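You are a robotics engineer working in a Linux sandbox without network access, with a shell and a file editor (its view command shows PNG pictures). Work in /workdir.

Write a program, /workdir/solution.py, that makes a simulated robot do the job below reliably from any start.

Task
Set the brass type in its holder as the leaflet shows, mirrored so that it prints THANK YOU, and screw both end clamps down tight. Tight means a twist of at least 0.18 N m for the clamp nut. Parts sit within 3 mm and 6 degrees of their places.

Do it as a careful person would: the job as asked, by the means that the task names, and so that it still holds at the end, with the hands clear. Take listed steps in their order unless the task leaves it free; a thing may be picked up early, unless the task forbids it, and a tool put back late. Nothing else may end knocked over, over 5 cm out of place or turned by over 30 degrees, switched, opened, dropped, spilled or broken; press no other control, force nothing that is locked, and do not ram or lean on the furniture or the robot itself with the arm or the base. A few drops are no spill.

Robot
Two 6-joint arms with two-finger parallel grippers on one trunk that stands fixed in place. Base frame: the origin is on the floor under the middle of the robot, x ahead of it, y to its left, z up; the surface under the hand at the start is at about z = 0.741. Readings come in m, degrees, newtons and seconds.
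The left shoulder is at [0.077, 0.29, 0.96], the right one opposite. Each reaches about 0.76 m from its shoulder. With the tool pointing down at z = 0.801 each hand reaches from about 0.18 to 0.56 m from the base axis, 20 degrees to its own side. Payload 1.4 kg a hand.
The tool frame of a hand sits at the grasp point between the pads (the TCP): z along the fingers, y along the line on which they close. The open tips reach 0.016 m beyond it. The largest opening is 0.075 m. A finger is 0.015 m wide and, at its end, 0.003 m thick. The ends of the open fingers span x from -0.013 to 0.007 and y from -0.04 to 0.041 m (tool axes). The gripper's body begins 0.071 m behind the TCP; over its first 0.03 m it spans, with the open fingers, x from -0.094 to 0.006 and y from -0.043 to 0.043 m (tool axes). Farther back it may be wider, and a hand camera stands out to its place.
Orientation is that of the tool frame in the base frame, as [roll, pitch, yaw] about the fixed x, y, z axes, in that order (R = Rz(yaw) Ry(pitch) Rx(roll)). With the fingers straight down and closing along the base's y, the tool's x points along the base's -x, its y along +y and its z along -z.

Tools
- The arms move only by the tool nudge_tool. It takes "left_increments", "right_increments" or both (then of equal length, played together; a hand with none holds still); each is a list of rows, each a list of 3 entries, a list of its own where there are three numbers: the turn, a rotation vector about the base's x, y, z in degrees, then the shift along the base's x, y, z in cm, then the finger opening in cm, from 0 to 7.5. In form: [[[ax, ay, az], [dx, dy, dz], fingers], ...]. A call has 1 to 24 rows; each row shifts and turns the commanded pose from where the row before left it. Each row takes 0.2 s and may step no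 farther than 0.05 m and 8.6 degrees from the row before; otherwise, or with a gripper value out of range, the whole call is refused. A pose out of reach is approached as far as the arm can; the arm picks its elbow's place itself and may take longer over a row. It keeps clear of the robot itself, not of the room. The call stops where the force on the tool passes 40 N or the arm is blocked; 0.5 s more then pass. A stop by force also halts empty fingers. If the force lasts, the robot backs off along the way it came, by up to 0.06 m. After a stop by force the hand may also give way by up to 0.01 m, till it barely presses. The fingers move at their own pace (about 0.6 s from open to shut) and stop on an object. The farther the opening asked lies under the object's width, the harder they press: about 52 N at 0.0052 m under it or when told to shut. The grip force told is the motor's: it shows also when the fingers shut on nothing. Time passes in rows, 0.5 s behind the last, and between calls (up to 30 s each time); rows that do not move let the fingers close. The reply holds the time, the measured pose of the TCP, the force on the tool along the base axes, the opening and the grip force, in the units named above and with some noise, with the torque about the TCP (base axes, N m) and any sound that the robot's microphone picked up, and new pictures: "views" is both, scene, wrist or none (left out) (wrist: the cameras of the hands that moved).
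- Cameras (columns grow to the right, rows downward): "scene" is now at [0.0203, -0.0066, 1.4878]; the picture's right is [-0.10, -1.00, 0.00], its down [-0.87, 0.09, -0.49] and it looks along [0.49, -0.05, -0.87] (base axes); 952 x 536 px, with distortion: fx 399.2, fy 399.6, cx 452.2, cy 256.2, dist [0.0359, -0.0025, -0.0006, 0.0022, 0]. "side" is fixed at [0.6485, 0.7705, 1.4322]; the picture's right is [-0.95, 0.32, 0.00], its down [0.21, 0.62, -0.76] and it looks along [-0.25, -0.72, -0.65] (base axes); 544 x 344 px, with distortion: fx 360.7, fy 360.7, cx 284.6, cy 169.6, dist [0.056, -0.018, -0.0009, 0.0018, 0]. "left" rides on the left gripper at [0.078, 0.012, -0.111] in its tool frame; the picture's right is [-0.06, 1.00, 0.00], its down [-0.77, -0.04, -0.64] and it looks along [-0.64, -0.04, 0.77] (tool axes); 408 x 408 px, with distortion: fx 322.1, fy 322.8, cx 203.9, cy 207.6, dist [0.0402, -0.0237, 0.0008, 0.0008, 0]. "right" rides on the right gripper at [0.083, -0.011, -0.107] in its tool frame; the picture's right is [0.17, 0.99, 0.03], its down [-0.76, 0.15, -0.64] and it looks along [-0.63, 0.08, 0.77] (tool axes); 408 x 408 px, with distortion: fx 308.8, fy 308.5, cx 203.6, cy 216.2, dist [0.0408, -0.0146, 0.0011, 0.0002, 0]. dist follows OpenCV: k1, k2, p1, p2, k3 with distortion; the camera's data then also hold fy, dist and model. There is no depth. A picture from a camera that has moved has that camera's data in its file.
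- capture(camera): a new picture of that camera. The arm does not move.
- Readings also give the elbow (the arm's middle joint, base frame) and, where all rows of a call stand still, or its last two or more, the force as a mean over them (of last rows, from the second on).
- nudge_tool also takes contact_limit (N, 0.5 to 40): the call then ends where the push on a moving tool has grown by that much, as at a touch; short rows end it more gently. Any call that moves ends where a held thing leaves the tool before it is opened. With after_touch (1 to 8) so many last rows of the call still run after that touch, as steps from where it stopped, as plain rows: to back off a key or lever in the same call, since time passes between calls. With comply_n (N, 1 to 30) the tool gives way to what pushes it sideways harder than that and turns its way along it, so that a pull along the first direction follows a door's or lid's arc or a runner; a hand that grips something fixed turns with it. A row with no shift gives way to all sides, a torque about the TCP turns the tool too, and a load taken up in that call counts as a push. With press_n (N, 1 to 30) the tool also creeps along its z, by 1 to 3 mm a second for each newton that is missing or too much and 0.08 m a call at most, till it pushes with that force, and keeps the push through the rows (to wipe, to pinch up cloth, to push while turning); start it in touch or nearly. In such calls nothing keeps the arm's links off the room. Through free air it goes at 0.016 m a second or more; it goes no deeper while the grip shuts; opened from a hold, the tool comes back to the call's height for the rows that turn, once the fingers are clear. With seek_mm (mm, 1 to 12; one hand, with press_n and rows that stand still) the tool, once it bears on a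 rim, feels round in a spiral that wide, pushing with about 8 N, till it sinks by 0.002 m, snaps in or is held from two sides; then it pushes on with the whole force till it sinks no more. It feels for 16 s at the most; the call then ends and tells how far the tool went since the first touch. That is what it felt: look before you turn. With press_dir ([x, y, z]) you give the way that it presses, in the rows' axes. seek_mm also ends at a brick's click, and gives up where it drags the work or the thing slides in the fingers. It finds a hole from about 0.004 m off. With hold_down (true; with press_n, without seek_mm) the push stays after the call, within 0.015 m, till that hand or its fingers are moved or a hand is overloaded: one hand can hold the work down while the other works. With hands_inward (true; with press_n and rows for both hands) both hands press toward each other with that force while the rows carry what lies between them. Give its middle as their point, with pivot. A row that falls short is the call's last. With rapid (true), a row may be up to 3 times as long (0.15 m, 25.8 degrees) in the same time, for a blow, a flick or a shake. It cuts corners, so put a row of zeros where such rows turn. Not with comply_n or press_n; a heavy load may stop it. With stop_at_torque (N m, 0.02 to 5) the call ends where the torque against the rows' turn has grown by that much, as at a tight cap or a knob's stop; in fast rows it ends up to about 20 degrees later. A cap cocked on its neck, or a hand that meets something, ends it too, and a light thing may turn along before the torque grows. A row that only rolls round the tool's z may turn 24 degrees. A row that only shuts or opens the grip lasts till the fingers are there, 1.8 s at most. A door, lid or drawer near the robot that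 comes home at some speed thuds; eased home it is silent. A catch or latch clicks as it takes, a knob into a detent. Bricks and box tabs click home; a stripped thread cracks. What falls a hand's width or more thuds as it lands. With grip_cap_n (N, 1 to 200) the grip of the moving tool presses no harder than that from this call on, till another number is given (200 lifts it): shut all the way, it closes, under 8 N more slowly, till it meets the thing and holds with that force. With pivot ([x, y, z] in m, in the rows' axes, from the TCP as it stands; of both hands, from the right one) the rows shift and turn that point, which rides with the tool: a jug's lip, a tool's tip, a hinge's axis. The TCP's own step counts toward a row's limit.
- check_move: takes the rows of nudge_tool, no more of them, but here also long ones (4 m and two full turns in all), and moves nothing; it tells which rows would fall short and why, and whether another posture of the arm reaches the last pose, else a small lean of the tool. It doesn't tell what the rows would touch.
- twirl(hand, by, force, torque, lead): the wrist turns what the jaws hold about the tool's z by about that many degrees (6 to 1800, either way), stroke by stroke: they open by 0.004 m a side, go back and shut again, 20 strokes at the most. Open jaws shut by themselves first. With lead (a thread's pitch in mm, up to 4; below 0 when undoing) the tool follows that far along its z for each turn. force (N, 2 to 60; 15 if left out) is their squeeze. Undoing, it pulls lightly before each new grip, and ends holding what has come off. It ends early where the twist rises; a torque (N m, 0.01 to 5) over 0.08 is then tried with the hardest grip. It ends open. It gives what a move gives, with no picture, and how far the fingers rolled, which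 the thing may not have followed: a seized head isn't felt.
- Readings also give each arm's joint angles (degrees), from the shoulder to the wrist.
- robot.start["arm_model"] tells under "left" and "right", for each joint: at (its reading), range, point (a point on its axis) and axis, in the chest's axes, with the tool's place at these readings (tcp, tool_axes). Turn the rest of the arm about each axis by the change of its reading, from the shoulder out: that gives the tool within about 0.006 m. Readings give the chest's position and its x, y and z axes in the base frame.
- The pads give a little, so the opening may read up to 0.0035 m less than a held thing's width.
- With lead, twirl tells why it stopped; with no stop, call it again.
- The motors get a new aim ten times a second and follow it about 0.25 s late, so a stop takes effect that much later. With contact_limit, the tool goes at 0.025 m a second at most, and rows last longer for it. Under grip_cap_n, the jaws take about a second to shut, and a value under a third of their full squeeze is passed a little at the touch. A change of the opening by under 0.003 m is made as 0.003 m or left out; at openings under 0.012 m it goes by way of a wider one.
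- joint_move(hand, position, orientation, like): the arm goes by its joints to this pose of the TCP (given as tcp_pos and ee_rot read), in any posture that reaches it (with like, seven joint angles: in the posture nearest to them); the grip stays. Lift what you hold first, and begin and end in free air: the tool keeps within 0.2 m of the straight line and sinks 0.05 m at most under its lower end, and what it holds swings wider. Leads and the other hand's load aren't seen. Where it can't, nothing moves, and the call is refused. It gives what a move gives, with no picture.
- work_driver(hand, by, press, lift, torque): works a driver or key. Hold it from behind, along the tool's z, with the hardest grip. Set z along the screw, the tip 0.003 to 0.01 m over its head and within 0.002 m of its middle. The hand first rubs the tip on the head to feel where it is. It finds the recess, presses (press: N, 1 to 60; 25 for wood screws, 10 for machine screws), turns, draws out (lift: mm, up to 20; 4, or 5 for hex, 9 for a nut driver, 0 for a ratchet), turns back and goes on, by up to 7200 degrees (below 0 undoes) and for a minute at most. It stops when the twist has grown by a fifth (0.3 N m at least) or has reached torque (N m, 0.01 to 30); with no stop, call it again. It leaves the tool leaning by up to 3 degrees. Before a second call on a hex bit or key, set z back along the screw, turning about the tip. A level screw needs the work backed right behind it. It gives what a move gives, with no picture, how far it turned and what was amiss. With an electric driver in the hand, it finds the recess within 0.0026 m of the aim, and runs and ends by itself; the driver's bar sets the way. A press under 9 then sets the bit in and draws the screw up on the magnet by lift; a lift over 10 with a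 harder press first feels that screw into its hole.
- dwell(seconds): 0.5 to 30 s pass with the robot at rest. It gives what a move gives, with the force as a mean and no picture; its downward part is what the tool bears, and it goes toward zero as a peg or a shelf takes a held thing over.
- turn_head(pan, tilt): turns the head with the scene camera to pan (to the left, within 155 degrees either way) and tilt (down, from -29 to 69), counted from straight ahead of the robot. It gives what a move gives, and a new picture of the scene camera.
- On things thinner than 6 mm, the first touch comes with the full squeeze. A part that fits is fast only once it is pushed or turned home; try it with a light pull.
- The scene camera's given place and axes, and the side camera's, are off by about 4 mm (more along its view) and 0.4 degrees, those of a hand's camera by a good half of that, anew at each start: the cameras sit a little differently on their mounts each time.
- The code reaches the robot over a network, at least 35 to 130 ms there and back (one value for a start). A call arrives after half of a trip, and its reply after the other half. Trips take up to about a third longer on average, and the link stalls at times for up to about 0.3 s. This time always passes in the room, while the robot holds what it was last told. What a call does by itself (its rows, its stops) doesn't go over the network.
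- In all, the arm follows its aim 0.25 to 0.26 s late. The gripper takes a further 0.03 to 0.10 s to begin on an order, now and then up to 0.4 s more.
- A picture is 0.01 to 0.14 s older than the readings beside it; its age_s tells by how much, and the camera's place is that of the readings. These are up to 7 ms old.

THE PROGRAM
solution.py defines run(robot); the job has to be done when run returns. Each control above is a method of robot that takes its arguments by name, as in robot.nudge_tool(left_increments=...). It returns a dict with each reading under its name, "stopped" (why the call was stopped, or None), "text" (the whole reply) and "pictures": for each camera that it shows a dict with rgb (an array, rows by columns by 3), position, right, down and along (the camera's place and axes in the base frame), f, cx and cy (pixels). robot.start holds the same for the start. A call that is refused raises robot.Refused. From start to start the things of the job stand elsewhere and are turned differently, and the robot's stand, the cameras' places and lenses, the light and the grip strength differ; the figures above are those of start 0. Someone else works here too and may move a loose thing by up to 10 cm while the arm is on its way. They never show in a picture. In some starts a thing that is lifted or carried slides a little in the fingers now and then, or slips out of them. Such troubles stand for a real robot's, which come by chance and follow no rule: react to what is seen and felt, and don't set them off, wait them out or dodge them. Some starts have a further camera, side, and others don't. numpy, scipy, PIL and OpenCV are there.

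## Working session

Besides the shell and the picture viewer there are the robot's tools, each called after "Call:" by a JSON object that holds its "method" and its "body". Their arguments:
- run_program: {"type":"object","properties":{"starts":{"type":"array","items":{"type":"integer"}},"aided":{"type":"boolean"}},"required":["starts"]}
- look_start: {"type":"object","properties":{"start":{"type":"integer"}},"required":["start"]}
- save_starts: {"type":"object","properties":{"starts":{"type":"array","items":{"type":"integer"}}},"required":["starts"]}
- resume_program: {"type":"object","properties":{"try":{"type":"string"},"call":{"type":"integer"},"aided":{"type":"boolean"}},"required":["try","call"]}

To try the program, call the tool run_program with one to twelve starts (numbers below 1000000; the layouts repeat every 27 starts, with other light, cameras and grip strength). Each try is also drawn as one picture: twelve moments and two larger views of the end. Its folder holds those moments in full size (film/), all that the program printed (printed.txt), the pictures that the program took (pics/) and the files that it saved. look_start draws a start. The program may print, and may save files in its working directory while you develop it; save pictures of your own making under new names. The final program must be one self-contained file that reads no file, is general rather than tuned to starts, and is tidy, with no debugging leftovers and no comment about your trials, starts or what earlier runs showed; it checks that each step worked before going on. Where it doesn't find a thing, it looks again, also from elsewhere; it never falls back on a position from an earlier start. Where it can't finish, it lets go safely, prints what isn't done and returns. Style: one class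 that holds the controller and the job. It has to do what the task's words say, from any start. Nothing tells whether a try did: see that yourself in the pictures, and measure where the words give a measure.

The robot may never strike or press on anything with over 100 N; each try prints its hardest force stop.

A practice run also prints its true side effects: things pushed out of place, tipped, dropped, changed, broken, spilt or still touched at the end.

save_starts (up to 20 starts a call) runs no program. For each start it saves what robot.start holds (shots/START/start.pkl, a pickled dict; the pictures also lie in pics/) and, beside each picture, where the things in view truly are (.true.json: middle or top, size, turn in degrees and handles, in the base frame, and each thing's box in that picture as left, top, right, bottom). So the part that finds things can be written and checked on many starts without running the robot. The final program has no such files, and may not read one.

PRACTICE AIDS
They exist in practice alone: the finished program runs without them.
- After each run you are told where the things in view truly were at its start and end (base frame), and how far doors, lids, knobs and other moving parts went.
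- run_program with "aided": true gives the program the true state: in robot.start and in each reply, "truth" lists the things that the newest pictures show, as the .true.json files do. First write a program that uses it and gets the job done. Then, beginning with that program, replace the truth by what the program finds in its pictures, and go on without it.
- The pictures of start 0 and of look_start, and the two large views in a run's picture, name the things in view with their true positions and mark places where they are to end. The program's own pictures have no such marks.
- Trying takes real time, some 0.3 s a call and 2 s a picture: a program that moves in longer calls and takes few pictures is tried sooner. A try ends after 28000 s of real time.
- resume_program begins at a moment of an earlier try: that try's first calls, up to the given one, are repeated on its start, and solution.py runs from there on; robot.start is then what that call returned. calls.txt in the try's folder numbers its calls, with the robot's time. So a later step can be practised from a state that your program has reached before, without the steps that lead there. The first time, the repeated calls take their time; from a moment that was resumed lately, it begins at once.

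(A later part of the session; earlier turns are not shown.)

```bash
cd /workdir; cat src/10_geometry.py src/20_shapes.py src/25_grasp.py
```

```text
"""Sets the brass type of THANK YOU in its holder and screws both end clamps down.

Lengths are in metres and angles in radians; a pose is a 4 x 4 matrix. The holder's frame has
x along the row to the right, y away from the red stripe and z up from the top of the plate.
A part's frame stands on its foot and is parallel to the holder's once the part is in place.
"""
import itertools
from types import SimpleNamespace as Record

import cv2
import numpy as np
from scipy.ndimage import gaussian_filter1d
from scipy.spatial import ConvexHull
from scipy.spatial.transform import Rotation

MM = 0.001
DEG = np.pi / 180
EX, EY, EZ = np.eye(3)


# ---------------------------------------------------------------- geometry

def rotation(vector):
    return cv2.Rodrigues(np.asarray(vector, float))[0]


def rotation_vector(matrix):
    skew = (matrix - matrix.T)[[2, 0, 1], [1, 2, 0]] / 2
    if np.trace(matrix) < -0.9:
        return Rotation.from_matrix(matrix).as_rotvec()
    return skew / np.sinc(np.arctan2(np.linalg.norm(skew), (np.trace(matrix) - 1) / 2) / np.pi)


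def pose(position=(0, 0, 0), axes=np.eye(3)):
    result = np.eye(4)
    result[:3, :3] = axes
    result[:3, 3] = position
    return result


def upright(position, yaw):
    return pose(position, rotation(yaw * EZ))


def inverse(frame):
    return pose(-frame[:3, 3] @ frame[:3, :3], frame[:3, :3].T)


def apply(frame, points):
    return np.asarray(points) @ frame[:3, :3].T + frame[:3, 3]


def screw(vector):
    """The pose for three shifts followed by a rotation vector."""
    return pose(vector[:3], rotation(vector[3:]))


def between(first, second):
    """The shift and turn that lead from the first pose to the second, in the first one's axes."""
    step = inverse(first) @ second
    return np.r_[step[:3, 3], rotation_vector(step[:3, :3])]


def shifted(frame, shift):
    return pose(frame[:3, 3] + shift, frame[:3, :3])


def turned(frame, vector, pivot):
    turn = rotation(vector)
    return pose(pivot + turn @ (frame[:3, 3] - pivot), turn @ frame[:3, :3])


def wrap(angle, period=2 * np.pi):
    return (angle + period / 2) % period - period / 2


def yaw_of(frame):
    return np.arctan2(frame[1, 0] - frame[0, 1], frame[0, 0] + frame[1, 1])


def tilt_of(frame):
    return np.arccos(np.clip(frame[2, 2], -1, 1))


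def unit(vectors):
    return vectors / np.maximum(np.linalg.norm(vectors, axis=-1, keepdims=True), 1e-12)


def tool_axes(heading, lean):
    """Fingers down with the camera looking along heading, then leant forward about their closing line."""
    return rotation(heading * EZ) @ rotation(-lean * EY) @ np.diag([-1.0, 1.0, -1.0])


def corners(xs, ys, zs):
    return np.array(list(itertools.product(xs, ys, zs)), float)


def solid(points):
    """The bounding planes of the convex hull of the points."""
    return np.unique(ConvexHull(points).equations.round(9), axis=0)


def clearance(points, planes):
    return (points @ planes[:, :3].T + planes[:, 3]).max(-1)


def hidden(eye, points, planes, margin):
    """Whether the lines from the eye to the points pass through a solid grown by the margin."""
    start = planes[:, :3] @ eye + planes[:, 3] - margin
    end = points @ planes[:, :3].T + planes[:, 3] - margin
    cross = start / np.where(np.abs(start - end) < 1e-12, 1e-12, start - end)
    enter = np.where(start > 0, np.where(end > 0, 2, cross), 0).max(-1)
    leave = np.where((start <= 0) & (end > 0), cross, 1).min(-1)
    return enter < leave


def arc(x, y, radius, first=0, last=345, count=24):
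    angles = np.linspace(first, last, count) * DEG
    return [(x + radius * np.cos(a), y + radius * np.sin(a)) for a in angles]


def rectangle(left, right, near, far):
    return [(left, near), (right, near), (right, far), (left, far)]


# ---------------------------------------------------------------- the parts, the holder and the hand

ROW = ("T", "H", "A", "N", "K", "heart", "Y", "O", "U")
TYPE_WIDTH = {name: width * MM for name, width in zip(ROW, (15.5, 17.0, 18.2, 17.6, 16.5, 21.0, 17.6, 18.9, 17.1))}
TYPE_DEPTH, TYPE_BODY, TYPE_HEIGHT = 21.0 * MM, 21.1 * MM, 22.6 * MM
REVERSIBLE = ("H", "N", "O")
# Outlines of the mirrored faces in mm, with the raised metal to the left of the line.
GLYPHS = {
    "T": [[(6.6, 8.2), (-6.6, 8.2), (-6.6, 4.4), (-1.9, 4.4), (-1.9, -8.2), (1.9, -8.2), (1.9, 4.4), (6.6, 4.4)]],
    "H": [[(-7.2, -8.2), (-3.4, -8.2), (-3.4, -1.9), (3.4, -1.9), (3.4, -8.2), (7.2, -8.2), (7.2, 8.2),
           (3.4, 8.2), (3.4, 1.9), (-3.4, 1.9), (-3.4, 8.2), (-7.2, 8.2)]],
    "A": [[(1.9, 8.2), (-1.9, 8.2), (-7.8, -8.2), (-3.9, -8.2), (-2.6, -4.4), (2.6, -4.4), (3.9, -8.2), (7.8, -8.2)],
          [(0, 2.9), (1.5, -1.3), (-1.5, -1.3)]],
    "N": [[(-7.3, -8.2), (-3.5, -8.2), (3.5, 2.2), (3.5, -8.2), (7.3, -8.2), (7.3, 8.2), (3.5, 8.2),
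           (-3.5, -2.2), (-3.5, 8.2), (-7.3, 8.2)]],
    "K": [[(2.8, 8.2), (2.8, 1.8), (-2.4, 8.2), (-7, 8.2), (-1.3, 1.2), (-7, -8.2), (-2.7, -8.2), (1.6, -0.9),
           (2.8, -2.2), (2.8, -8.2), (6.6, -8.2), (6.6, 8.2)]],
    "heart": [[(0, -8.2)] + arc(4.5, 3.1, 4.7, -42, 163, 9) + arc(-4.5, 3.1, 4.7, 17, 222, 9)[1:]],
    "Y": [[(-1.9, -1.5), (-1.9, -8.2), (1.9, -8.2), (1.9, -1.5), (7.7, 8.2), (3.4, 8.2), (0, 2.2), (-3.4, 8.2),
           (-7.7, 8.2)]],
    "O": [arc(0, 0, 8.2), arc(0, 0, 4.3)[::-1]],
    "U": [[(-3.5, 8.2), (-7.3, 8.2)] + arc(0, -0.9, 7.3, 180, 360, 10) + [(7.3, 8.2), (3.5, 8.2)]
          + arc(0, -0.9, 3.5, 360, 180, 7)],
}
CLAMP_NOSE, CLAMP_TAIL, CLAMP_WIDTH, CLAMP_HEIGHT, CLAMP_HOLE = 37.7 * MM, 12.9 * MM, 20.7 * MM, 10.8 * MM, 3.6 * MM
CLAMP_MIDDLE = (CLAMP_TAIL - CLAMP_NOSE) / 2
NUT_RADIUS, NUT_HEIGHT, NUT_HOLE = 12.7 * MM, 12 * MM, 3.0 * MM
PLATE_END, PLATE_SIDE, PLATE_THICKNESS = 144.2 * MM, 31.35 * MM, 10.8 * MM
RAIL_END, RAIL_INSIDE, RAIL_OUTSIDE, RAIL_HEIGHT = 93.2 * MM, 11.7 * MM, 15.9 * MM, 8.8 * MM
STRIPE_END, STRIPE_INSIDE, STRIPE_HEIGHT = 29.9 * MM, 23.9 * MM, 1.2 * MM
TAB_END, TAB_SIDE, TAB_HEIGHT = 166.8 * MM, 12.0 * MM, 3.6 * MM
# The plate's rim is bevelled, so the parts stand this far above the edges that show.
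BEVEL = 1.2 * MM
STUD_PLACE, STUD_RADIUS, STUD_HEIGHT = 119.2 * MM, 3 * MM, 18.2 * MM

# One finger in the tool's frame, y counted from its gripping face: the outline that the hand camera sees.
FINGER_OUTLINE = MM * np.array([[-43.8, 1.4, -28.8], [-6.9, -0.1, 14.4], [5.7, 0.3, 15.8], [5.8, 2.9, 14.0],
                                [5.9, 7.4, -12.2], [6.05, 26.25, -57.6]])
FINGER_PIECES = [MM * np.vstack(rings) for rings in (
    (corners((-7, 6), (0, 3), (16,)), corners((-30, 6), (0, 7.6), (-12,))),
    (corners((-30, 6), (0, 7.6), (-12,)), corners((-70, 6), (0, 27), (-58, -90))))]
PALM = MM * corners((-90, 7), (-80, 80), (-120, -62))
FINGER_SOLIDS = [[solid(piece * [1, side, 1]) for piece in FINGER_PIECES] for side in (-1, 1)]
PALM_SOLID = solid(PALM)
TIP = 16 * MM

# On leaving a face across its edge, the colour changes in any way, turns greener, darkens or brightens.
PLAIN, TINT, PALE, DARK = range(4)
EDGE_COLOUR = np.array([[0, 0, 0], [0, 0, 0], [-0.65, -0.62, -0.44], [0.58, 0.58, 0.58]])


def line_samples(start, end, spacing, look=PLAIN, weight=1.0, skip=0.5 * MM):
    """Rows of point, direction, look and weight along an edge."""
    start, end = np.asarray(start, float), np.asarray(end, float)
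    length = np.linalg.norm(end - start)
    count = max(1, round((length - 2 * skip) / spacing))
    along = skip + (np.arange(count)[:, None] + 0.5) / count * (length - 2 * skip)
    direction = (end - start) / length
    return np.c_[start + along * direction, np.tile(np.r_[direction, look, weight], (count, 1))]


def ring_samples(outline, height, spacing, look=PLAIN, weight=1.0):
    ring = np.c_[outline, np.full(len(outline), height)]
    return np.vstack([line_samples(a, b, spacing, look, weight) for a, b in zip(ring, np.roll(ring, -1, 0))])


def block(outline, low, high, spacing, top=(PLAIN, 1.0), sides=1.0, foot=1.0):
    """The edges and the solid of an upright prism."""
    edges = [ring_samples(outline, high, spacing, *top), ring_samples(outline, low, spacing, PLAIN, foot)]
    edges += [line_samples((*c, low), (*c, high), spacing, PLAIN, sides) for c in outline]
    edges = np.vstack(edges)
    return edges[edges[:, 7] > 0], solid([(*c, z) for c in outline for z in (low, high)])


def shape(blocks, extra, box):
    return Record(edges=np.vstack([edges for edges, _ in blocks] + extra), solids=[s for _, s in blocks], box=box)


def type_shape(name):
    half, deep = TYPE_WIDTH[name] / 2, TYPE_DEPTH / 2
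    body = block(rectangle(-half, half, -deep, deep), 0, TYPE_BODY, 2.5 * MM, top=(PLAIN, 0.5), foot=0.7)
    face = [ring_samples(MM * np.array(ring), TYPE_HEIGHT, 2 * MM, PALE) for ring in GLYPHS[name]]
    return shape([body], face, corners((-half, half), (-deep, deep), (0, TYPE_HEIGHT)))


def clamp_shape():
    """The clamp's frame stands under its hole; its nose points along -x."""
    outline = rectangle(-CLAMP_NOSE, CLAMP_TAIL, -CLAMP_WIDTH / 2, CLAMP_WIDTH / 2)
    hole = ring_samples(arc(0, 0, CLAMP_HOLE, 0, 330, 12), CLAMP_HEIGHT, 3 * MM, DARK)
    return shape([block(outline, 0, CLAMP_HEIGHT, 2.5 * MM)], [hole],
                 corners((-CLAMP_NOSE, CLAMP_TAIL), (-CLAMP_WIDTH / 2, CLAMP_WIDTH / 2), (0, CLAMP_HEIGHT)))


def nut_shape():
    hole = ring_samples(arc(0, 0, NUT_HOLE, 0, 330, 12), NUT_HEIGHT, 3 * MM, DARK)
    body = block(arc(0, 0, NUT_RADIUS, 0, 350, 36), 0, NUT_HEIGHT, 3 * MM, sides=0, foot=0)
    return shape([body], [hole], corners((-NUT_RADIUS, NUT_RADIUS), (-NUT_RADIUS, NUT_RADIUS), (0, NUT_HEIGHT)))


def holder_shape():
    """The plate's sides mirror the green bench, so its top stands out by its tint all round."""
    spacing, floor = 4 * MM, -PLATE_THICKNESS
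    plate = rectangle(-PLATE_END, PLATE_END, -PLATE_SIDE, PLATE_SIDE)
    blocks = [block(plate, floor, 0, spacing, top=(TINT, 1.0), sides=0, foot=0)]
    for side in (-1, 1):
        rail = rectangle(-RAIL_END, RAIL_END, *sorted((side * RAIL_INSIDE, side * RAIL_OUTSIDE)))
        tab = rectangle(*sorted((side * (PLATE_END - 5 * MM), side * TAB_END)), -TAB_SIDE, TAB_SIDE)
        blocks += [block(rail, 0, RAIL_HEIGHT, 9 * MM, top=(PLAIN, 0.4), sides=0, foot=0),
                   block(tab, floor, floor + TAB_HEIGHT, spacing, top=(PLAIN, 0.6), sides=0, foot=0)]
    stripe = ring_samples(rectangle(-STRIPE_END, STRIPE_END, -PLATE_SIDE, -STRIPE_INSIDE), STRIPE_HEIGHT, 2 * MM, TINT)
    return shape(blocks, [stripe[stripe[:, 1] > MM - PLATE_SIDE]], None)


def finger_shape(opening):
    edges = []
    for side in (-1, 1):
        chain = (FINGER_OUTLINE + opening / 2 * EY) * [1, side, 1]
        chain[0] += 0.25 * (chain[1] - chain[0])
        chain[-1] += 0.2 * (chain[-2] - chain[-1])
        edges += [line_samples(a, b, 3 * MM) for a, b in zip(chain, chain[1:])]
    return Record(edges=np.vstack(edges), solids=[])


def hand_solids(tool, opening):
    """The fingers and the palm as pairs of pose and solid."""
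    return [(tool, PALM_SOLID)] + [(tool @ pose(side * opening / 2 * EY), piece)
                                   for side, pieces in zip((-1, 1), FINGER_SOLIDS) for piece in pieces]


SHAPES = {**{name: type_shape(name) for name in ROW}, "clamp": clamp_shape(), "nut": nut_shape()}
HOLDER = holder_shape()
PLATE = Record(edges=HOLDER.edges[HOLDER.edges[:, 6] == TINT], solids=HOLDER.solids)


# ---------------------------------------------------------------- grasps and the room that they need

HEADINGS = np.arange(24) * 15 * DEG
LEANS = np.array([5, 15, 22, 29, 36, 42, 47, 51, 55]) * DEG
OFFSETS = np.array([0, -2, 2, -4, 4, -5.5, 5.5, -7]) * MM
# Ground plans as rows of middle x and y, half length and width, rounding and height.
PLANS = {**{name: [(0, 0, TYPE_WIDTH[name] / 2, TYPE_DEPTH / 2, 0, TYPE_HEIGHT)] for name in ROW},
         "clamp": [(CLAMP_MIDDLE, 0, CLAMP_TAIL - CLAMP_MIDDLE, CLAMP_WIDTH / 2, 0, CLAMP_HEIGHT)],
         "nut": [(0, 0, 0, 0, NUT_RADIUS, NUT_HEIGHT)],
         None: [(0, 0, 0, 0, 14 * MM, TYPE_HEIGHT)],
         "holder": [(0, 0, PLATE_END, PLATE_SIDE, 0, 0), (0, 0, TAB_END, TAB_SIDE, 0, -2 * MM),
                    *((0, side * (RAIL_INSIDE + RAIL_OUTSIDE) / 2, RAIL_END, (RAIL_OUTSIDE - RAIL_INSIDE) / 2, 0, RAIL_HEIGHT)
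                      for side in (-1, 1)),
                    *((side * STUD_PLACE, 0, 0, 0, STUD_RADIUS, STUD_HEIGHT) for side in (-1, 1))]}


def spaced(start, end, spacing):
    return np.linspace(start, end, 2 + int(np.abs(end - start).max() / spacing))


def skin(points, spacing):
    """Points all over the sides of a body that tapers from its first four corners to its last four."""
    rings = spaced(points[[0, 1, 3, 2]], points[[4, 5, 7, 6]], spacing)
    return np.vstack([spaced(a, b, spacing)[1:] for ring in rings for a, b in zip(ring, np.roll(ring, 1, 0))])


FINGER_SKIN = np.vstack([skin(FINGER_PIECES[0], 3.5 * MM), skin(FINGER_PIECES[1][[0, 1, 2, 3, 4, 6, 8, 10]], 12 * MM)])
PALM_SKIN = skin(MM * corners((-96, 7), (-48, 48), (-56, -100)), 25 * MM)
CAMERA_SKIN = skin(MM * corners((-20, 20), (-13, 13), (-20, 0)), 7 * MM)
WRIST_SKIN = skin(MM * corners((-145, 0), (-35, 35), (-135, -260)), 40 * MM)


def hand_skin(mount, *openings):
    fingers = [(FINGER_SKIN + opening / 2 * EY) * [1, side, 1] for opening in openings for side in (-1, 1)]
    return np.vstack([*fingers, PALM_SKIN, apply(inverse(mount), CAMERA_SKIN)])


def ground_plan(name, place):
    """A thing's ground plan in the base frame, with its yaw added to each row."""
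    plan = np.array(PLANS[name])
    plan[:, [0, 1, 5]] = apply(place, plan[:, [0, 1, 5]])
    return np.c_[plan, np.full(len(plan), yaw_of(place))]


def gap_to(plan, points):
    """The least distance from the points to the things of a ground plan."""
    offsets = (points[:, None, :2] - plan[:, :2]) @ [1, 1j] * np.exp(-1j * plan[:, 6])
    outside = np.abs([offsets.real, offsets.imag]) - plan[:, 2:4].T[:, None]
    aside = np.hypot(*outside.clip(0)) + outside.max(0).clip(None, 0) - plan[:, 4]
    return np.maximum(aside, points[:, 2:] - plan[:, 5]).min(initial=1)


def squared(name, heading):
    """The nearest heading at which the fingers lie flat on the part."""
    return heading if name == "nut" else heading - wrap(heading, 90 * DEG)


def span(name, heading):
    """How wide a part is between fingers of this heading."""
    return 2 * NUT_RADIUS if name == "nut" else np.ptp(SHAPES[name].box @ rotation(heading * EZ)[:, 1])


def grasp_pose(name, heading, lean, offset):
    """The tool's pose in the part's frame, with the fingertips moved forward from its middle by the offset."""
    axes, middle = tool_axes(heading, lean), 0
    if name == "clamp":
        middle = CLAMP_MIDDLE if abs(np.sin(heading)) > 0.7 else -3 * MM
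    lowest = np.array([min(lean / (45 * DEG), 1) * 6 * MM, 0, TIP])
    height = (RAIL_HEIGHT + 2.3 * MM if name in ROW else 2.8 * MM) + (6 * MM - lowest[0]) * np.sin(lean)
    return pose(middle * EX + rotation(heading * EZ) @ [offset, 0, height] - axes @ lowest, axes)


def squeezed(name, grip):
    """A part's pose in the tool's frame once the closing fingers have squared and centred it."""
    middle = apply(grip, SHAPES[name].box.mean(0))
    across = grip[1, :3] * [1, 1, 0]
    across = unit(across if name == "nut" else across * (np.abs(across) == np.abs(across).max()))
    normal = grip[:3, :3] @ across
    turn = unit(np.cross(normal, EY)) * np.arccos(np.clip(normal[1], -1, 1))
    return shifted(turned(grip, turn, middle), -middle[1] * EY)


def opening_for(name, heading):
    return span(name, heading) + 13 * MM


def clockwise_room(efforts):
    """For each grasp in a table of efforts, how far its heading can turn clockwise through possible grasps."""
    runs = np.cumprod([np.roll(efforts < np.inf, count, 1) for count in range(14)], 0)
    return runs[1:].sum(0) * HEADINGS[1]
```

```bash
cd /workdir; cat src/30_vision.py src/35_bench.py src/40_arm.py
```

```text
# ---------------------------------------------------------------- pictures

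SCATTER = np.random.default_rng(0).normal(size=(60, 6)) * np.linspace(0, 1.5, 60)[:, None] ** 0.5


def make_view(picture):
    axes = Rotation.from_matrix(np.c_[picture["right"], picture["down"], picture["along"]]).as_matrix()
    focal = np.array([picture["f"], picture.get("fy", picture["f"])], float)
    return Record(image=np.asarray(picture["rgb"], np.float32), pose=pose(picture["position"], axes), focal=focal,
                  centre=np.array([picture["cx"], picture["cy"]], float),
                  lens=np.array(picture.get("dist", np.zeros(5)), float), blockers=[])


def project(view, points):
    """Pixels of points given in the camera's frame."""
    flat = np.clip(points[..., :2] / np.maximum(points[..., 2:], 1e-3), -2, 2)
    x, y = flat[..., 0], flat[..., 1]
    k1, k2, p1, p2, k3 = view.lens
    r2 = x * x + y * y
    gain = 1 + r2 * (k1 + r2 * (k2 + r2 * k3))
    bent = np.stack([x * gain + 2 * p1 * x * y + p2 * (r2 + 2 * x * x),
                     y * gain + p1 * (r2 + 2 * y * y) + 2 * p2 * x * y], -1)
    return bent * view.focal + view.centre


def in_sight(view, points, blockers=(), margin=1.5 * MM, border=4):
    """Which of the points, given in the camera's frame, show in the picture."""
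    pixels = project(view, points)
    seen = (np.abs(points[..., :2]).max(-1) < 1.6 * points[..., 2]) & (points[..., 2] > 0.02)
    seen &= ((pixels > border) & (pixels < np.array(view.image.shape[1::-1]) - 1 - border)).all(-1)
    for frame, planes in [*view.blockers, *blockers]:
        local = inverse(frame)
        seen[seen] = ~hidden(local[:3, 3], apply(local, points[seen]), planes, margin)
    return seen


def sample(image, pixels):
    pixels = pixels.astype(np.float32)
    return cv2.remap(image, pixels[..., 0], pixels[..., 1], cv2.INTER_CUBIC, borderMode=cv2.BORDER_REPLICATE)


def flatten(view, plane, half, step, blockers=()):
    """The picture as seen square on to the xy plane of a pose in the camera's frame; rows run along y."""
    xs, ys = (np.arange(-round(h / step), round(h / step) + 1) * step for h in np.broadcast_to(half, 2))
    grid = np.stack(np.meshgrid(xs, ys, [0.0]), -1)[:, :, 0]
    points = apply(plane, grid)
    return sample(view.image, project(view, points)), in_sight(view, points, blockers, border=1), grid


def find_edges(image, pixels, normals, looks, reach):
    """For each pixel, how far along its normal the likeliest edges lie, and how far each is to be trusted."""
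    offsets = np.arange(-reach - 3, reach + 3.01, 0.5)
    along = normals[:, ::-1] * [-1, 1]
    line = pixels[:, None] + offsets[:, None] * normals[:, None]
    profile = np.mean([sample(image, line + side * along[:, None]) for side in (-1.2, 0, 1.2)], 0)
    slope = 2 * gaussian_filter1d(profile, 1.3, axis=1, order=1, mode="nearest")
    strength = np.where(looks[:, None] <= TINT, np.linalg.norm(slope, axis=2),
                        np.einsum("nkc,nc->nk", slope, EDGE_COLOUR[looks]))
    inner = strength[:, 1:-1]
    peaks = inner.clip(0) * (inner > strength[:, :-2]) * (inner >= strength[:, 2:]) * (np.abs(offsets[1:-1]) <= reach)
    greening = gaussian_filter1d(greenness(profile), 4, axis=1, order=1, mode="nearest")[:, 1:-1]
    trust = (1 - 4 / (peaks + 2)).clip(0) * np.where(looks[:, None] == TINT, (greening / 0.02).clip(0.15, 1), 1)
    rows, best = np.arange(len(pixels))[:, None], np.argsort(-trust, axis=1)[:, :int(1 + min(reach / 2, 6))]
    before, top, after = (strength[rows, best + k] for k in range(3))
    fine = 0.25 * (before - after) / np.minimum(before - 2 * top + after, -1e-9)
    return offsets[best + 1] + np.clip(fine, -0.5, 0.5), trust[rows, best]


def align(jacobian, offsets, trust, steps, prior, astray, blur):
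    """Draws each trial step on to the edges nearest to it; gives the best step, its misses and its weights."""
    for scale in (*np.geomspace(blur, 0.8, 6), None):
        misses = offsets - (steps @ jacobian.T)[..., None]
        weights = trust / (1 + (misses / (scale or 1.0)) ** 2) ** 2
        nearest = weights.argmax(2)[..., None]
        misses, weights = (np.take_along_axis(values, nearest, 2)[..., 0] for values in (misses, weights))
        if scale:
            pull = (weights[..., None] * jacobian).transpose(0, 2, 1) / (0.7 * scale) ** 2
            steps = steps + np.linalg.solve(pull @ jacobian + prior,
                                            pull @ misses[..., None] - prior @ (astray + steps)[..., None])[..., 0]
    best = np.argmax(weights.sum(1) - 0.3 * np.einsum("si,ij,sj->s", astray + steps, prior, astray + steps))
    return steps[best], misses[best], weights[best]


def fit_shape(view, outline, guess, spread, blockers=()):
    """Fits a shape's edges to the picture, starting from poses around its guessed one in the camera's frame.

    Spread is the covariance of the guess. The result holds the pose, the information that the picture
    gives on it, the number of edge points in sight and the share of them that were found.
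    """
    prior, estimate = np.linalg.inv(spread), guess
    for reach in (None, 4, 2.5):
        eye = inverse(estimate)[:3, 3]
        seen = in_sight(view, apply(estimate, outline.edges[:, :3]), blockers)
        for planes in outline.solids:
            seen &= ~hidden(eye, outline.edges[:, :3], planes, -0.05 * MM)
        edges = outline.edges[seen]
        if len(edges) < 8:
            return Record(pose=guess, information=np.zeros((6, 6)), count=0, share=0.0)
        points, looks = edges[:, :3], edges[:, 6].astype(int)
        pixels = project(view, apply(estimate, points))
        moves = np.stack([project(view, apply(estimate, points + 1e-5 * e)) - pixels for e in np.eye(3)], 2) / 1e-5
        normals = unit(np.einsum("nij,nj->ni", moves, edges[:, 3:6]))[:, ::-1] * [-1, 1]
        pull = np.einsum("ni,nij->nj", normals, moves)
        jacobian, steps = np.c_[pull, np.cross(points, pull)], np.zeros((1, 6))
        if reach is None:
            steps = SCATTER @ np.linalg.cholesky(spread).T
            reach = np.clip(round(3 * np.percentile(np.std(steps @ jacobian.T, 0), 80)), 4, 40)
        offsets, trust = find_edges(view.image, pixels, normals, looks, reach)
        if (looks == PALE).any():
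            found = pixels[:, None] + offsets[..., None] * normals[:, None]
            gaps = np.linalg.norm(found[:, :, None] - pixels[looks == PALE], axis=3).min(2)
            trust = np.where((looks[:, None] == PALE) | (gaps > 2.5) | (len(steps) > 1), trust, trust.clip(0, 0.15))
        step, misses, weights = align(jacobian, offsets, trust * edges[:, 7:], steps, prior, between(guess, estimate),
                                      max(reach / 4, 1.2))
        estimate = estimate @ screw(step)
    found = (np.abs(misses) < 0.9) & (weights > 0.04 * edges[:, 7])
    return Record(pose=estimate, information=(jacobian * weights[:, None]).T @ jacobian / 0.6 ** 2, count=len(edges),
                  share=float(np.average(found, weights=edges[:, 7])))


def correlate(feature, valid, template, mask):
    """Normalised correlation of a masked template with the valid part of a feature picture."""
    def slide(picture, kernel):
        return cv2.matchTemplate(picture.astype(np.float32), kernel.astype(np.float32), cv2.TM_CCORR)

    feature = (feature - feature[valid].mean()) * valid
    count = np.maximum(slide(valid, mask), 1)
    mean, level = slide(feature, mask) / count, slide(valid, template * mask) / count
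    variance = np.maximum(slide(feature ** 2, mask) / count - mean ** 2, 0)
    contrast = np.maximum(slide(valid, template ** 2 * mask) / count - level ** 2, 1e-3)
    score = (slide(feature, template * mask) / count - mean * level) / np.sqrt((variance + 1e-3) * contrast)
    return score * np.clip(count / mask.sum() / 0.85, 0, 1)


def paint(rings, yaw, half, step):
    """Outlines, turned by yaw and filled, on the same grid as a flattened picture."""
    size, fine = 2 * round(half / step) + 1, 4
    canvas = np.zeros((size * fine, size * fine), np.uint8)
    turn = rotation(yaw * EZ)[:2, :2]
    cv2.fillPoly(canvas, [np.round(16 * ((np.asarray(r) @ turn.T / step + size / 2) * fine - 0.5)).astype(np.int32)
                          for r in rings], 255, shift=4)
    return cv2.resize(canvas, (size, size), interpolation=cv2.INTER_AREA).astype(np.float32) / 255


def best_match(feature, valid, grid, templates):
    """The score, yaw and place of the best of the (yaw, template, mask) triples."""
    best = (-1.0, 0.0, np.zeros(3))
    for yaw, template, mask in templates if valid.any() else ():
        scores = correlate(feature, valid, template, mask)
        row, column = np.unravel_index(scores.argmax(), scores.shape)
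        if scores[row, column] > best[0]:
            best = (float(scores[row, column]), yaw, grid[row + len(mask) // 2, column + len(mask) // 2])
    return best


def greenness(image):
    return np.log((image[..., 1] + 8).clip(1) / (image[..., 0] + 8).clip(1))


def match_type(view, foot, radius, names, yaws=np.arange(36) * 10 * DEG):
    """Scores each letter near a guessed foot pose in the camera's frame; gives name: (score, pose)."""
    step, half = 0.8 * MM, 14.4 * MM
    image, valid, grid = flatten(view, foot @ pose(TYPE_HEIGHT * EZ), radius + half, step)
    feature = np.sqrt(image[..., :2].mean(2).clip(0) / 255) * 4
    result = {}
    for name in names:
        rings = [MM * np.array(ring) for ring in GLYPHS[name]]
        wide, deep = TYPE_WIDTH[name] / 2 - 0.3 * MM, TYPE_DEPTH / 2 - 0.8 * MM
        templates = ((yaw, cv2.GaussianBlur(paint(rings, yaw, half, step), None, 0.7),
                      paint([rectangle(-wide, wide, -deep, deep)], yaw, half, step)) for yaw in yaws)
        score, yaw, place = best_match(feature, valid, grid, templates)
        result[name] = (score, foot @ upright(place, yaw))
    return result


def match_nut(view, foot, radius):
    step, half = 0.8 * MM, 17.6 * MM
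    image, valid, grid = flatten(view, foot @ pose(NUT_HEIGHT * EZ), radius + half, step)
    feature = np.log(image[..., 0].clip(0) + 15) - 1.5 * greenness(image).clip(0, None)
    ring = paint([arc(0, 0, NUT_RADIUS), arc(0, 0, NUT_HOLE)], 0, half, step)
    mask = paint([arc(0, 0, 16.5 * MM)], 0, half, step) + 4 * paint([arc(0, 0, 5 * MM)], 0, half, step)
    score, _, place = best_match(feature, valid, grid, [(0, cv2.GaussianBlur(ring, None, 0.7), mask)])
    return score, foot @ pose(place)


def match_clamp(view, middle, radius):
    """Finds the clamp's dark outline near a guessed pose of its middle; gives the score and the middle's pose."""
    step, half = 1.2 * MM, 39.6 * MM
    top = middle @ pose(CLAMP_HEIGHT * EZ)
    image, valid, grid = flatten(view, top, radius + half, step)
    feature = -np.log(image[..., 1].clip(0) + 15) - 1.5 * greenness(image).clip(0, None)
    eye, length = inverse(top)[:3, 3], (CLAMP_NOSE + CLAMP_TAIL) / 2
    box = corners((-length, length), (-CLAMP_WIDTH / 2, CLAMP_WIDTH / 2), (-CLAMP_HEIGHT, 0))
    templates = []
    for yaw in np.arange(30) * 6 * DEG:
        points = box @ rotation(yaw * EZ).T
        shadow = (eye + (points - eye) * eye[2] / (eye[2] - points[:, 2:]))[:, :2]
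        body = paint([shadow[ConvexHull(shadow).vertices]], 0, half, step)
        templates.append((yaw, body, cv2.dilate(body, np.ones((9, 9), np.uint8))))
    score, yaw, place = best_match(feature, valid, grid, templates)
    return score, middle @ upright(place, yaw)


def hole_contrast(view, clamp):
    """How much darker than its rim the picture is where a clamp of this pose would have its hole."""
    image, valid, grid = flatten(view, clamp @ pose(CLAMP_HEIGHT * EZ), 8 * MM, 0.5 * MM)
    radius = np.linalg.norm(grid, axis=2)
    hole, rim = valid & (radius < 2.8 * MM), valid & (radius > 4.8 * MM) & (radius < 7.5 * MM)
    if hole.sum() < 30 or rim.sum() < 60:
        return None
    return float(np.log((np.median(image[rim]) + 6) / (image[hole].mean() + 6)))


ROUGH = np.diag([3 * MM, 3 * MM, 5 * MM, 3 * DEG, 3 * DEG, 6 * DEG]) ** 2


def suggestions(view, middle, radius, names):
    """Likely parts near a guessed pose of a middle in the camera's frame, as (score, name, pose), best first."""
    found = []
    letters = match_type(view, middle, radius, [name for name in names if name in ROW])
    ranking = sorted(letters, key=lambda name: -letters[name][0])
    scores = [letters[name][0] for name in ranking] + [0, 0]
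    if scores[0] > 0.75 and scores[0] - scores[1] > 0.05:
        name = ranking[0]
        found += [(scores[0] + 0.1, name, letters[name][1] @ upright(0, turn))
                  for turn in ((0, 90 * DEG) if name == "O" else (0,))]
    if "nut" in names:
        score, place = match_nut(view, middle, radius)
        found.append((score, "nut", place))
    if "clamp" in names:
        score, place = match_clamp(view, middle, radius + 8 * MM)
        ways = [place @ upright(0, turn) @ pose(-CLAMP_MIDDLE * EX) for turn in (0, np.pi)]
        holes = [hole_contrast(view, fit_shape(view, SHAPES["clamp"], way, ROUGH).pose) for way in ways]
        if None not in holes and abs(holes[0] - holes[1]) > 0.08:
            found.append((score, "clamp", ways[int(np.argmax(holes))]))
    return sorted((entry for entry in found if entry[0] > 0.65), key=lambda entry: -entry[0])


# ---------------------------------------------------------------- the bench as the head camera sees it

SLACK = np.diag(np.repeat([1.5 * MM, 0.5 * DEG], 3) ** 2)
MAP_STEP, MAP_HALF, MAP_MIDDLE = 2 * MM, (0.36, 0.66), 0.54 * EX


def bench_map(view, camera, height):
    """The picture laid on a level plane, with how unlike the bench each cell looks (0 to 1)."""
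    plane = pose(MAP_MIDDLE + height * EZ)
    image, valid, grid = flatten(view, inverse(camera) @ plane, MAP_HALF, MAP_STEP)
    tint = greenness(image)
    usual = np.median(tint[valid & (tint > 0.5 * np.percentile(tint[valid], 85))])
    return Record(image=image, points=apply(plane, grid), odd=np.where(valid, np.clip(1.7 - 2 * tint / usual, 0, 1), 1),
                  light=np.median(image[valid & (tint > 0.8 * usual)], 0))


def map_cells(points):
    """The rows and columns of a bench map under the points."""
    cells = np.round((points[..., :2] - MAP_MIDDLE[:2] + MAP_HALF) / MAP_STEP).astype(int)
    cells = np.clip(cells, 0, np.round(2 * np.array(MAP_HALF) / MAP_STEP).astype(int))
    return cells[..., 1], cells[..., 0]


def disc(radius):
    size = 2 * round(radius / MAP_STEP) + 1
    return cv2.getStructuringElement(cv2.MORPH_ELLIPSE, (size, size))


def silhouette(bench, eye, points):
    """The cells of the map that the convex hull of the points covers, seen from the eye."""
    level = bench.points[0, 0, 2]
    rows, columns = map_cells(eye + (points - eye) * (eye[2] - level) / (eye[2] - points[:, 2:]))
    cover = np.zeros(bench.odd.shape, np.uint8)
    cv2.fillConvexPoly(cover, cv2.convexHull(np.c_[columns, rows].astype(np.int32)), 1)
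    return cover


def guess_holder(bench):
    """The pose of a plate that lies on the bench behind a red stripe, or None."""
    red = (greenness(bench.image) < -0.5) & (bench.image[..., 0] > 1.6 * bench.image[..., 2])
    count, labels = cv2.connectedComponents(red.astype(np.uint8))
    inside = corners(np.linspace(-1, 1, 24) * (PLATE_END - 6 * MM), np.array([-1, 0, 1]) * (PLATE_SIDE - 7 * MM), (0,))
    outside = corners(np.linspace(-1, 1, 24) * PLATE_END, np.array([-1, 1]) * (PLATE_SIDE + 16 * MM), (0,))
    best, found = 0.55, None
    for stripe in (bench.points[labels == label] for label in range(1, count)):
        if not 30 < len(stripe) < 250:
            continue
        along = np.linalg.eigh(np.cov(stripe[:, :2].T))[1][:, 1]
        for yaw in np.arctan2(along[1], along[0]) + np.array([0, 180])[:, None].repeat(7, 1).ravel() * DEG \
                + np.tile(np.arange(-3, 4), 2) * DEG:
            guess = upright(stripe.mean(0), yaw) @ pose((PLATE_SIDE + STRIPE_INSIDE) / 2 * EY)
            score = np.subtract(*(bench.odd[map_cells(apply(guess, part))].mean() for part in (inside, outside)))
            if score > best:
                best, found = score, guess
    return found


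def fit_holder(view, guess, spread, blockers):
    """Fits the holder's edges; from a rough guess, first its plate alone."""
    if np.trace(spread[:3, :3]) > (4 * MM) ** 2:
        for _ in range(2):
            rough = fit_shape(view, PLATE, guess, spread + SLACK, blockers)
            guess = rough.pose
        spread = np.linalg.inv(np.linalg.inv(spread + SLACK) + blunted(rough, 1.5 * MM, 1.5 * DEG))
    return fit_shape(view, HOLDER, guess, 2 * spread + SLACK, blockers)


def tall_things(bench, covered):
    """The cells that big things cover, such as the leaflet and the proof card, beyond the bench's near side."""
    clear = cv2.morphologyEx((bench.odd < 0.5).astype(np.uint8) | covered, cv2.MORPH_OPEN, disc(4 * MM))
    _, labels, sizes, _ = cv2.connectedComponentsWithStats(clear)
    other = (labels != 1 + sizes[1:, cv2.CC_STAT_AREA].argmax()).astype(np.uint8)
    big = cv2.dilate(cv2.morphologyEx(other, cv2.MORPH_OPEN, disc(26 * MM)), disc(12 * MM)) & other
    return big, big & (np.cumsum(1 - other, axis=1) > 20)


def loose_things(bench, covered, big):
    """Places where something of a part's size lies that neither the known things nor the big ones account for."""
    evidence = np.where(cv2.dilate(covered | big, disc(3 * MM)), 0, bench.odd).astype(np.float32)
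    evidence = cv2.morphologyEx(evidence, cv2.MORPH_OPEN, disc(4 * MM))
    density = cv2.GaussianBlur(evidence, None, 6 * MM / MAP_STEP)
    crowding, places = cv2.GaussianBlur(big.astype(np.float32), None, 14 * MM / MAP_STEP), []
    while density.max() > 0.35:
        cell = np.unravel_index(density.argmax(), density.shape)
        x, y, _ = bench.points[cell]
        if crowding[cell] < 0.2 and x > 0.2 and abs(y) < 0.6 and np.hypot(x - 0.06, abs(y) - 0.3) < 0.75:
            places.append(bench.points[cell])
        density[np.linalg.norm(bench.points - bench.points[cell], axis=2) < 27 * MM] = 0
    return places


# ---------------------------------------------------------------- arm kinematics

MOVING_JOINTS = [0, 1, 3, 4, 5, 6]
# What is unknown about an arm: its stand's shift and tilt, and each joint's offset and passing play.
STAND, OFFSET, PLAY = slice(0, 5), slice(5, 11), slice(11, 17)
PLAY_SIZE = np.array([0.12, 0.08, 0.08, 0.14, 0.16, 0.12]) * DEG
ARM_SIGMA = np.r_[np.array([10, 4, 10]) * MM, np.array([0.6, 1.6, 0.6, 2, 2, 4.5, 1.6, 2.5]) * DEG, PLAY_SIZE]
BACKLASH = np.array([0.19, 0, 0, 0, 0, 0]) * DEG


def make_chain(model, chest):
    """An arm's six joints in the base frame; the axes of the last two meet at the wrist."""
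    def rows(key):
        return np.array(model[key], float)[MOVING_JOINTS]

    points, axes = apply(chest, rows("point")), unit(rows("axis")) @ chest[:3, :3].T
    tool = chest @ pose(model["tcp"], Rotation.from_matrix(np.transpose(model["tool_axes"])).as_matrix())
    return Record(zero=rows("at") * DEG, limits=rows("range") * DEG, points=points, axes=axes, tool=tool,
                  wrist=points[5] + axes[5] * (axes[5] @ (points[4] - points[5])))


def forward(chain, joints):
    frame = chain.tool
    for axis, point, angle in zip(chain.axes[::-1], chain.points[::-1], (joints - chain.zero)[::-1]):
        frame = turned(frame, axis * angle, point)
    return frame


def angle_about(axis, first, second):
    sine = axis @ (first[[1, 2, 0]] * second[[2, 0, 1]] - first[[2, 0, 1]] * second[[1, 2, 0]])
    return np.arctan2(sine, first @ second - (first @ axis) * (second @ axis))


def solve_joints(chain, tool):
    """The joint angles, elbow up, that give the tool's pose; None beyond the stretched arm."""
    axes, points, normal = chain.axes, chain.points, chain.axes[1]
    motion = tool @ inverse(chain.tool)
    swing = angle_about(axes[0], chain.wrist - points[0], apply(motion, chain.wrist) - points[0])
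    motion = turned(motion, -swing * axes[0], points[0])
    turn = motion[:3, :3]
    pitch = angle_about(normal, axes[5], turn @ axes[5])
    turn = rotation(-pitch * normal) @ turn
    side = angle_about(axes[4], axes[5], turn @ axes[5])
    roll = angle_about(axes[5], axes[4], rotation(-side * axes[4]) @ turn @ axes[4])
    span = apply(motion, chain.wrist) - rotation(pitch * normal) @ (chain.wrist - points[3]) - points[1]
    upper, fore = points[2] - points[1], points[3] - points[2]
    cosine = (span @ span - upper @ upper - fore @ fore) / (2 * np.linalg.norm(upper) * np.linalg.norm(fore))
    if abs(cosine) >= 1:
        return None
    elbow = np.arccos(cosine) - angle_about(normal, upper, fore)
    shoulder = angle_about(normal, upper + rotation(elbow * normal) @ fore, span)
    return wrap(chain.zero + [swing, shoulder, elbow, pitch - shoulder - elbow, side, roll])


def freedom(chain, joints):
    """The least angle by which the joints could still turn before a limit or the stretched elbow."""
    if joints is None:
        return -1.0
    return min((joints - chain.limits[:, 0]).min(), (chain.limits[:, 1] - joints).min(), (joints[2] - 20 * DEG) / 2)


def mismatch(tool, target):
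    """The shift and turn from the tool to the target in base axes."""
    return np.r_[target[:3, 3] - tool[:3, 3], rotation_vector(target[:3, :3] @ tool[:3, :3].T)]


def slopes_at(chain, joints, point):
    """How a point of the tool shifts, and the tool turns, with each joint."""
    tool = forward(chain, joints) @ pose(point)
    return np.transpose([mismatch(tool, forward(chain, joints + step) @ pose(point)) for step in 1e-5 * np.eye(6)]) / 1e-5


def polar_pose(chain, polar):
    """The tool's pose from its bearing and distance from the arm's stand, height, relative heading and lean."""
    bearing, reach, height, heading, lean = polar
    x, y = chain.points[0, :2] + reach * np.array([np.cos(bearing), np.sin(bearing)])
    return pose((x, y, height), tool_axes(bearing + heading, lean))


def polar_of(chain, tool):
    x, y = tool[:2, 3] - chain.points[0, :2]
    bearing, heading = np.arctan2(y, x), np.arctan2(-tool[0, 1], tool[1, 1])
    return np.array([bearing, np.hypot(x, y), tool[2, 3], wrap(heading - bearing), np.arctan2(-tool[2, 0], -tool[2, 2])])


def eased(chain, path, pace):
    """Joint angles, a row apart, that start and end gently along a path of joint angles."""
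    path = np.array(path)
    tools = [forward(chain, joints) for joints in path]
    steps = np.array([mismatch(*pair) for pair in zip(tools, tools[1:])])
    rows = np.max([np.linalg.norm(steps[:, :3], axis=1) / (34 * MM), np.linalg.norm(steps[:, 3:], axis=1) / (6.8 * DEG),
                   np.abs(np.diff(path, axis=0)).max(1) / (7.5 * DEG)], 0) / pace
    marks = np.r_[0, np.cumsum(rows + 1e-9)]
    ramp = np.arange(1, np.ceil(marks[-1] + 1.6) + 1)
    speeds = np.minimum(ramp, ramp[::-1]).clip(0, 2.5)
    reached = np.cumsum(speeds) / speeds.sum() * marks[-1]
    return list(np.transpose([np.interp(reached, marks, column) for column in path.T]))


def stand_of(chain, errors):
    return pose(chain.points[0]) @ screw(np.r_[errors[STAND], 0]) @ pose(-chain.points[0])


def true_pose(chain, errors, joints):
    """Where the tool truly is at these joint readings."""
    return stand_of(chain, errors) @ forward(chain, joints + errors[OFFSET] + errors[PLAY])


def readings_for(chain, errors, tool):
    """The joint readings at which the tool truly has this pose, or None."""
    joints = solve_joints(chain, inverse(stand_of(chain, errors)) @ tool)
    return None if joints is None else joints - errors[OFFSET] - errors[PLAY]


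# ---------------------------------------------------------------- the running estimate of everything unknown

def add_unknowns(belief, mean, sigma):
    """Adds independent unknowns to the estimate and gives their slots."""
    slots = len(belief.mean) + np.arange(len(mean))
    belief.mean, belief.spread = np.pad(belief.mean, (0, len(mean))), np.pad(belief.spread, (0, len(mean)))
    reset_unknowns(belief, slots, mean, sigma)
    return slots


def reset_unknowns(belief, slots, mean, sigma):
    fade_unknowns(belief, slots, np.zeros(len(slots)), sigma)
    belief.mean[slots] = mean


def fade_unknowns(belief, slots, kept, sigma):
    """Keeps only a share of what is known on these unknowns, which scatter about zero."""
    belief.mean[slots] *= kept
    belief.spread[slots] *= kept[:, None]
    belief.spread[:, slots] *= kept
    belief.spread[slots, slots] += (1 - kept ** 2) * np.square(sigma)


def linearise(predict, mean, slots):
    """A predicted pose and how it shifts and turns with each of the slots."""
    centre, columns = predict(mean), []
    for slot in slots:
        nudged = mean.copy()
        nudged[slot] += 1e-5
        columns.append(between(centre, predict(nudged)) / 1e-5)
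    return centre, np.transpose(columns)


def foresee(belief, predict, slots):
    """A predicted pose and its covariance."""
    centre, slopes = linearise(predict, belief.mean, slots)
    return centre, slopes @ belief.spread[np.ix_(slots, slots)] @ slopes.T


def assimilate(belief, predict, slots, measured, information, gate=60):
    """Updates the estimate with a measured pose unless that is too far from the predicted one."""
    strengths, directions = np.linalg.eigh((information + information.T) / 2)
    whiten, mean = (directions * np.sqrt(strengths.clip(0))).T, belief.mean
    for _ in range(2):
        centre, slopes = linearise(predict, mean, slots)
        surprise = whiten @ (between(centre, measured) + slopes @ (mean - belief.mean)[slots])
        slopes = whiten @ slopes
        cross = belief.spread[:, slots] @ slopes.T
        inner = np.linalg.inv(slopes @ cross[slots] + np.eye(6))
        mean = belief.mean + cross @ inner @ surprise
    if surprise @ inner @ surprise > gate:
        return False
    spread = belief.spread - cross @ inner @ cross.T
    belief.mean, belief.spread = mean, (spread + spread.T) / 2
    return True


def blunted(fit, shift, turn, depth=0.0):
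    """A fit's information, less what a shape's own faults put in doubt; depth is a share of the distance."""
    floor = np.diag(np.r_[np.full(3, shift), np.broadcast_to(turn, 3)] ** 2)
    eye = depth * inverse(fit.pose)[:3, 3]
    floor[:3, :3] += np.outer(eye, eye)
    return fit.information @ np.linalg.inv(np.eye(6) + floor @ fit.information)
```

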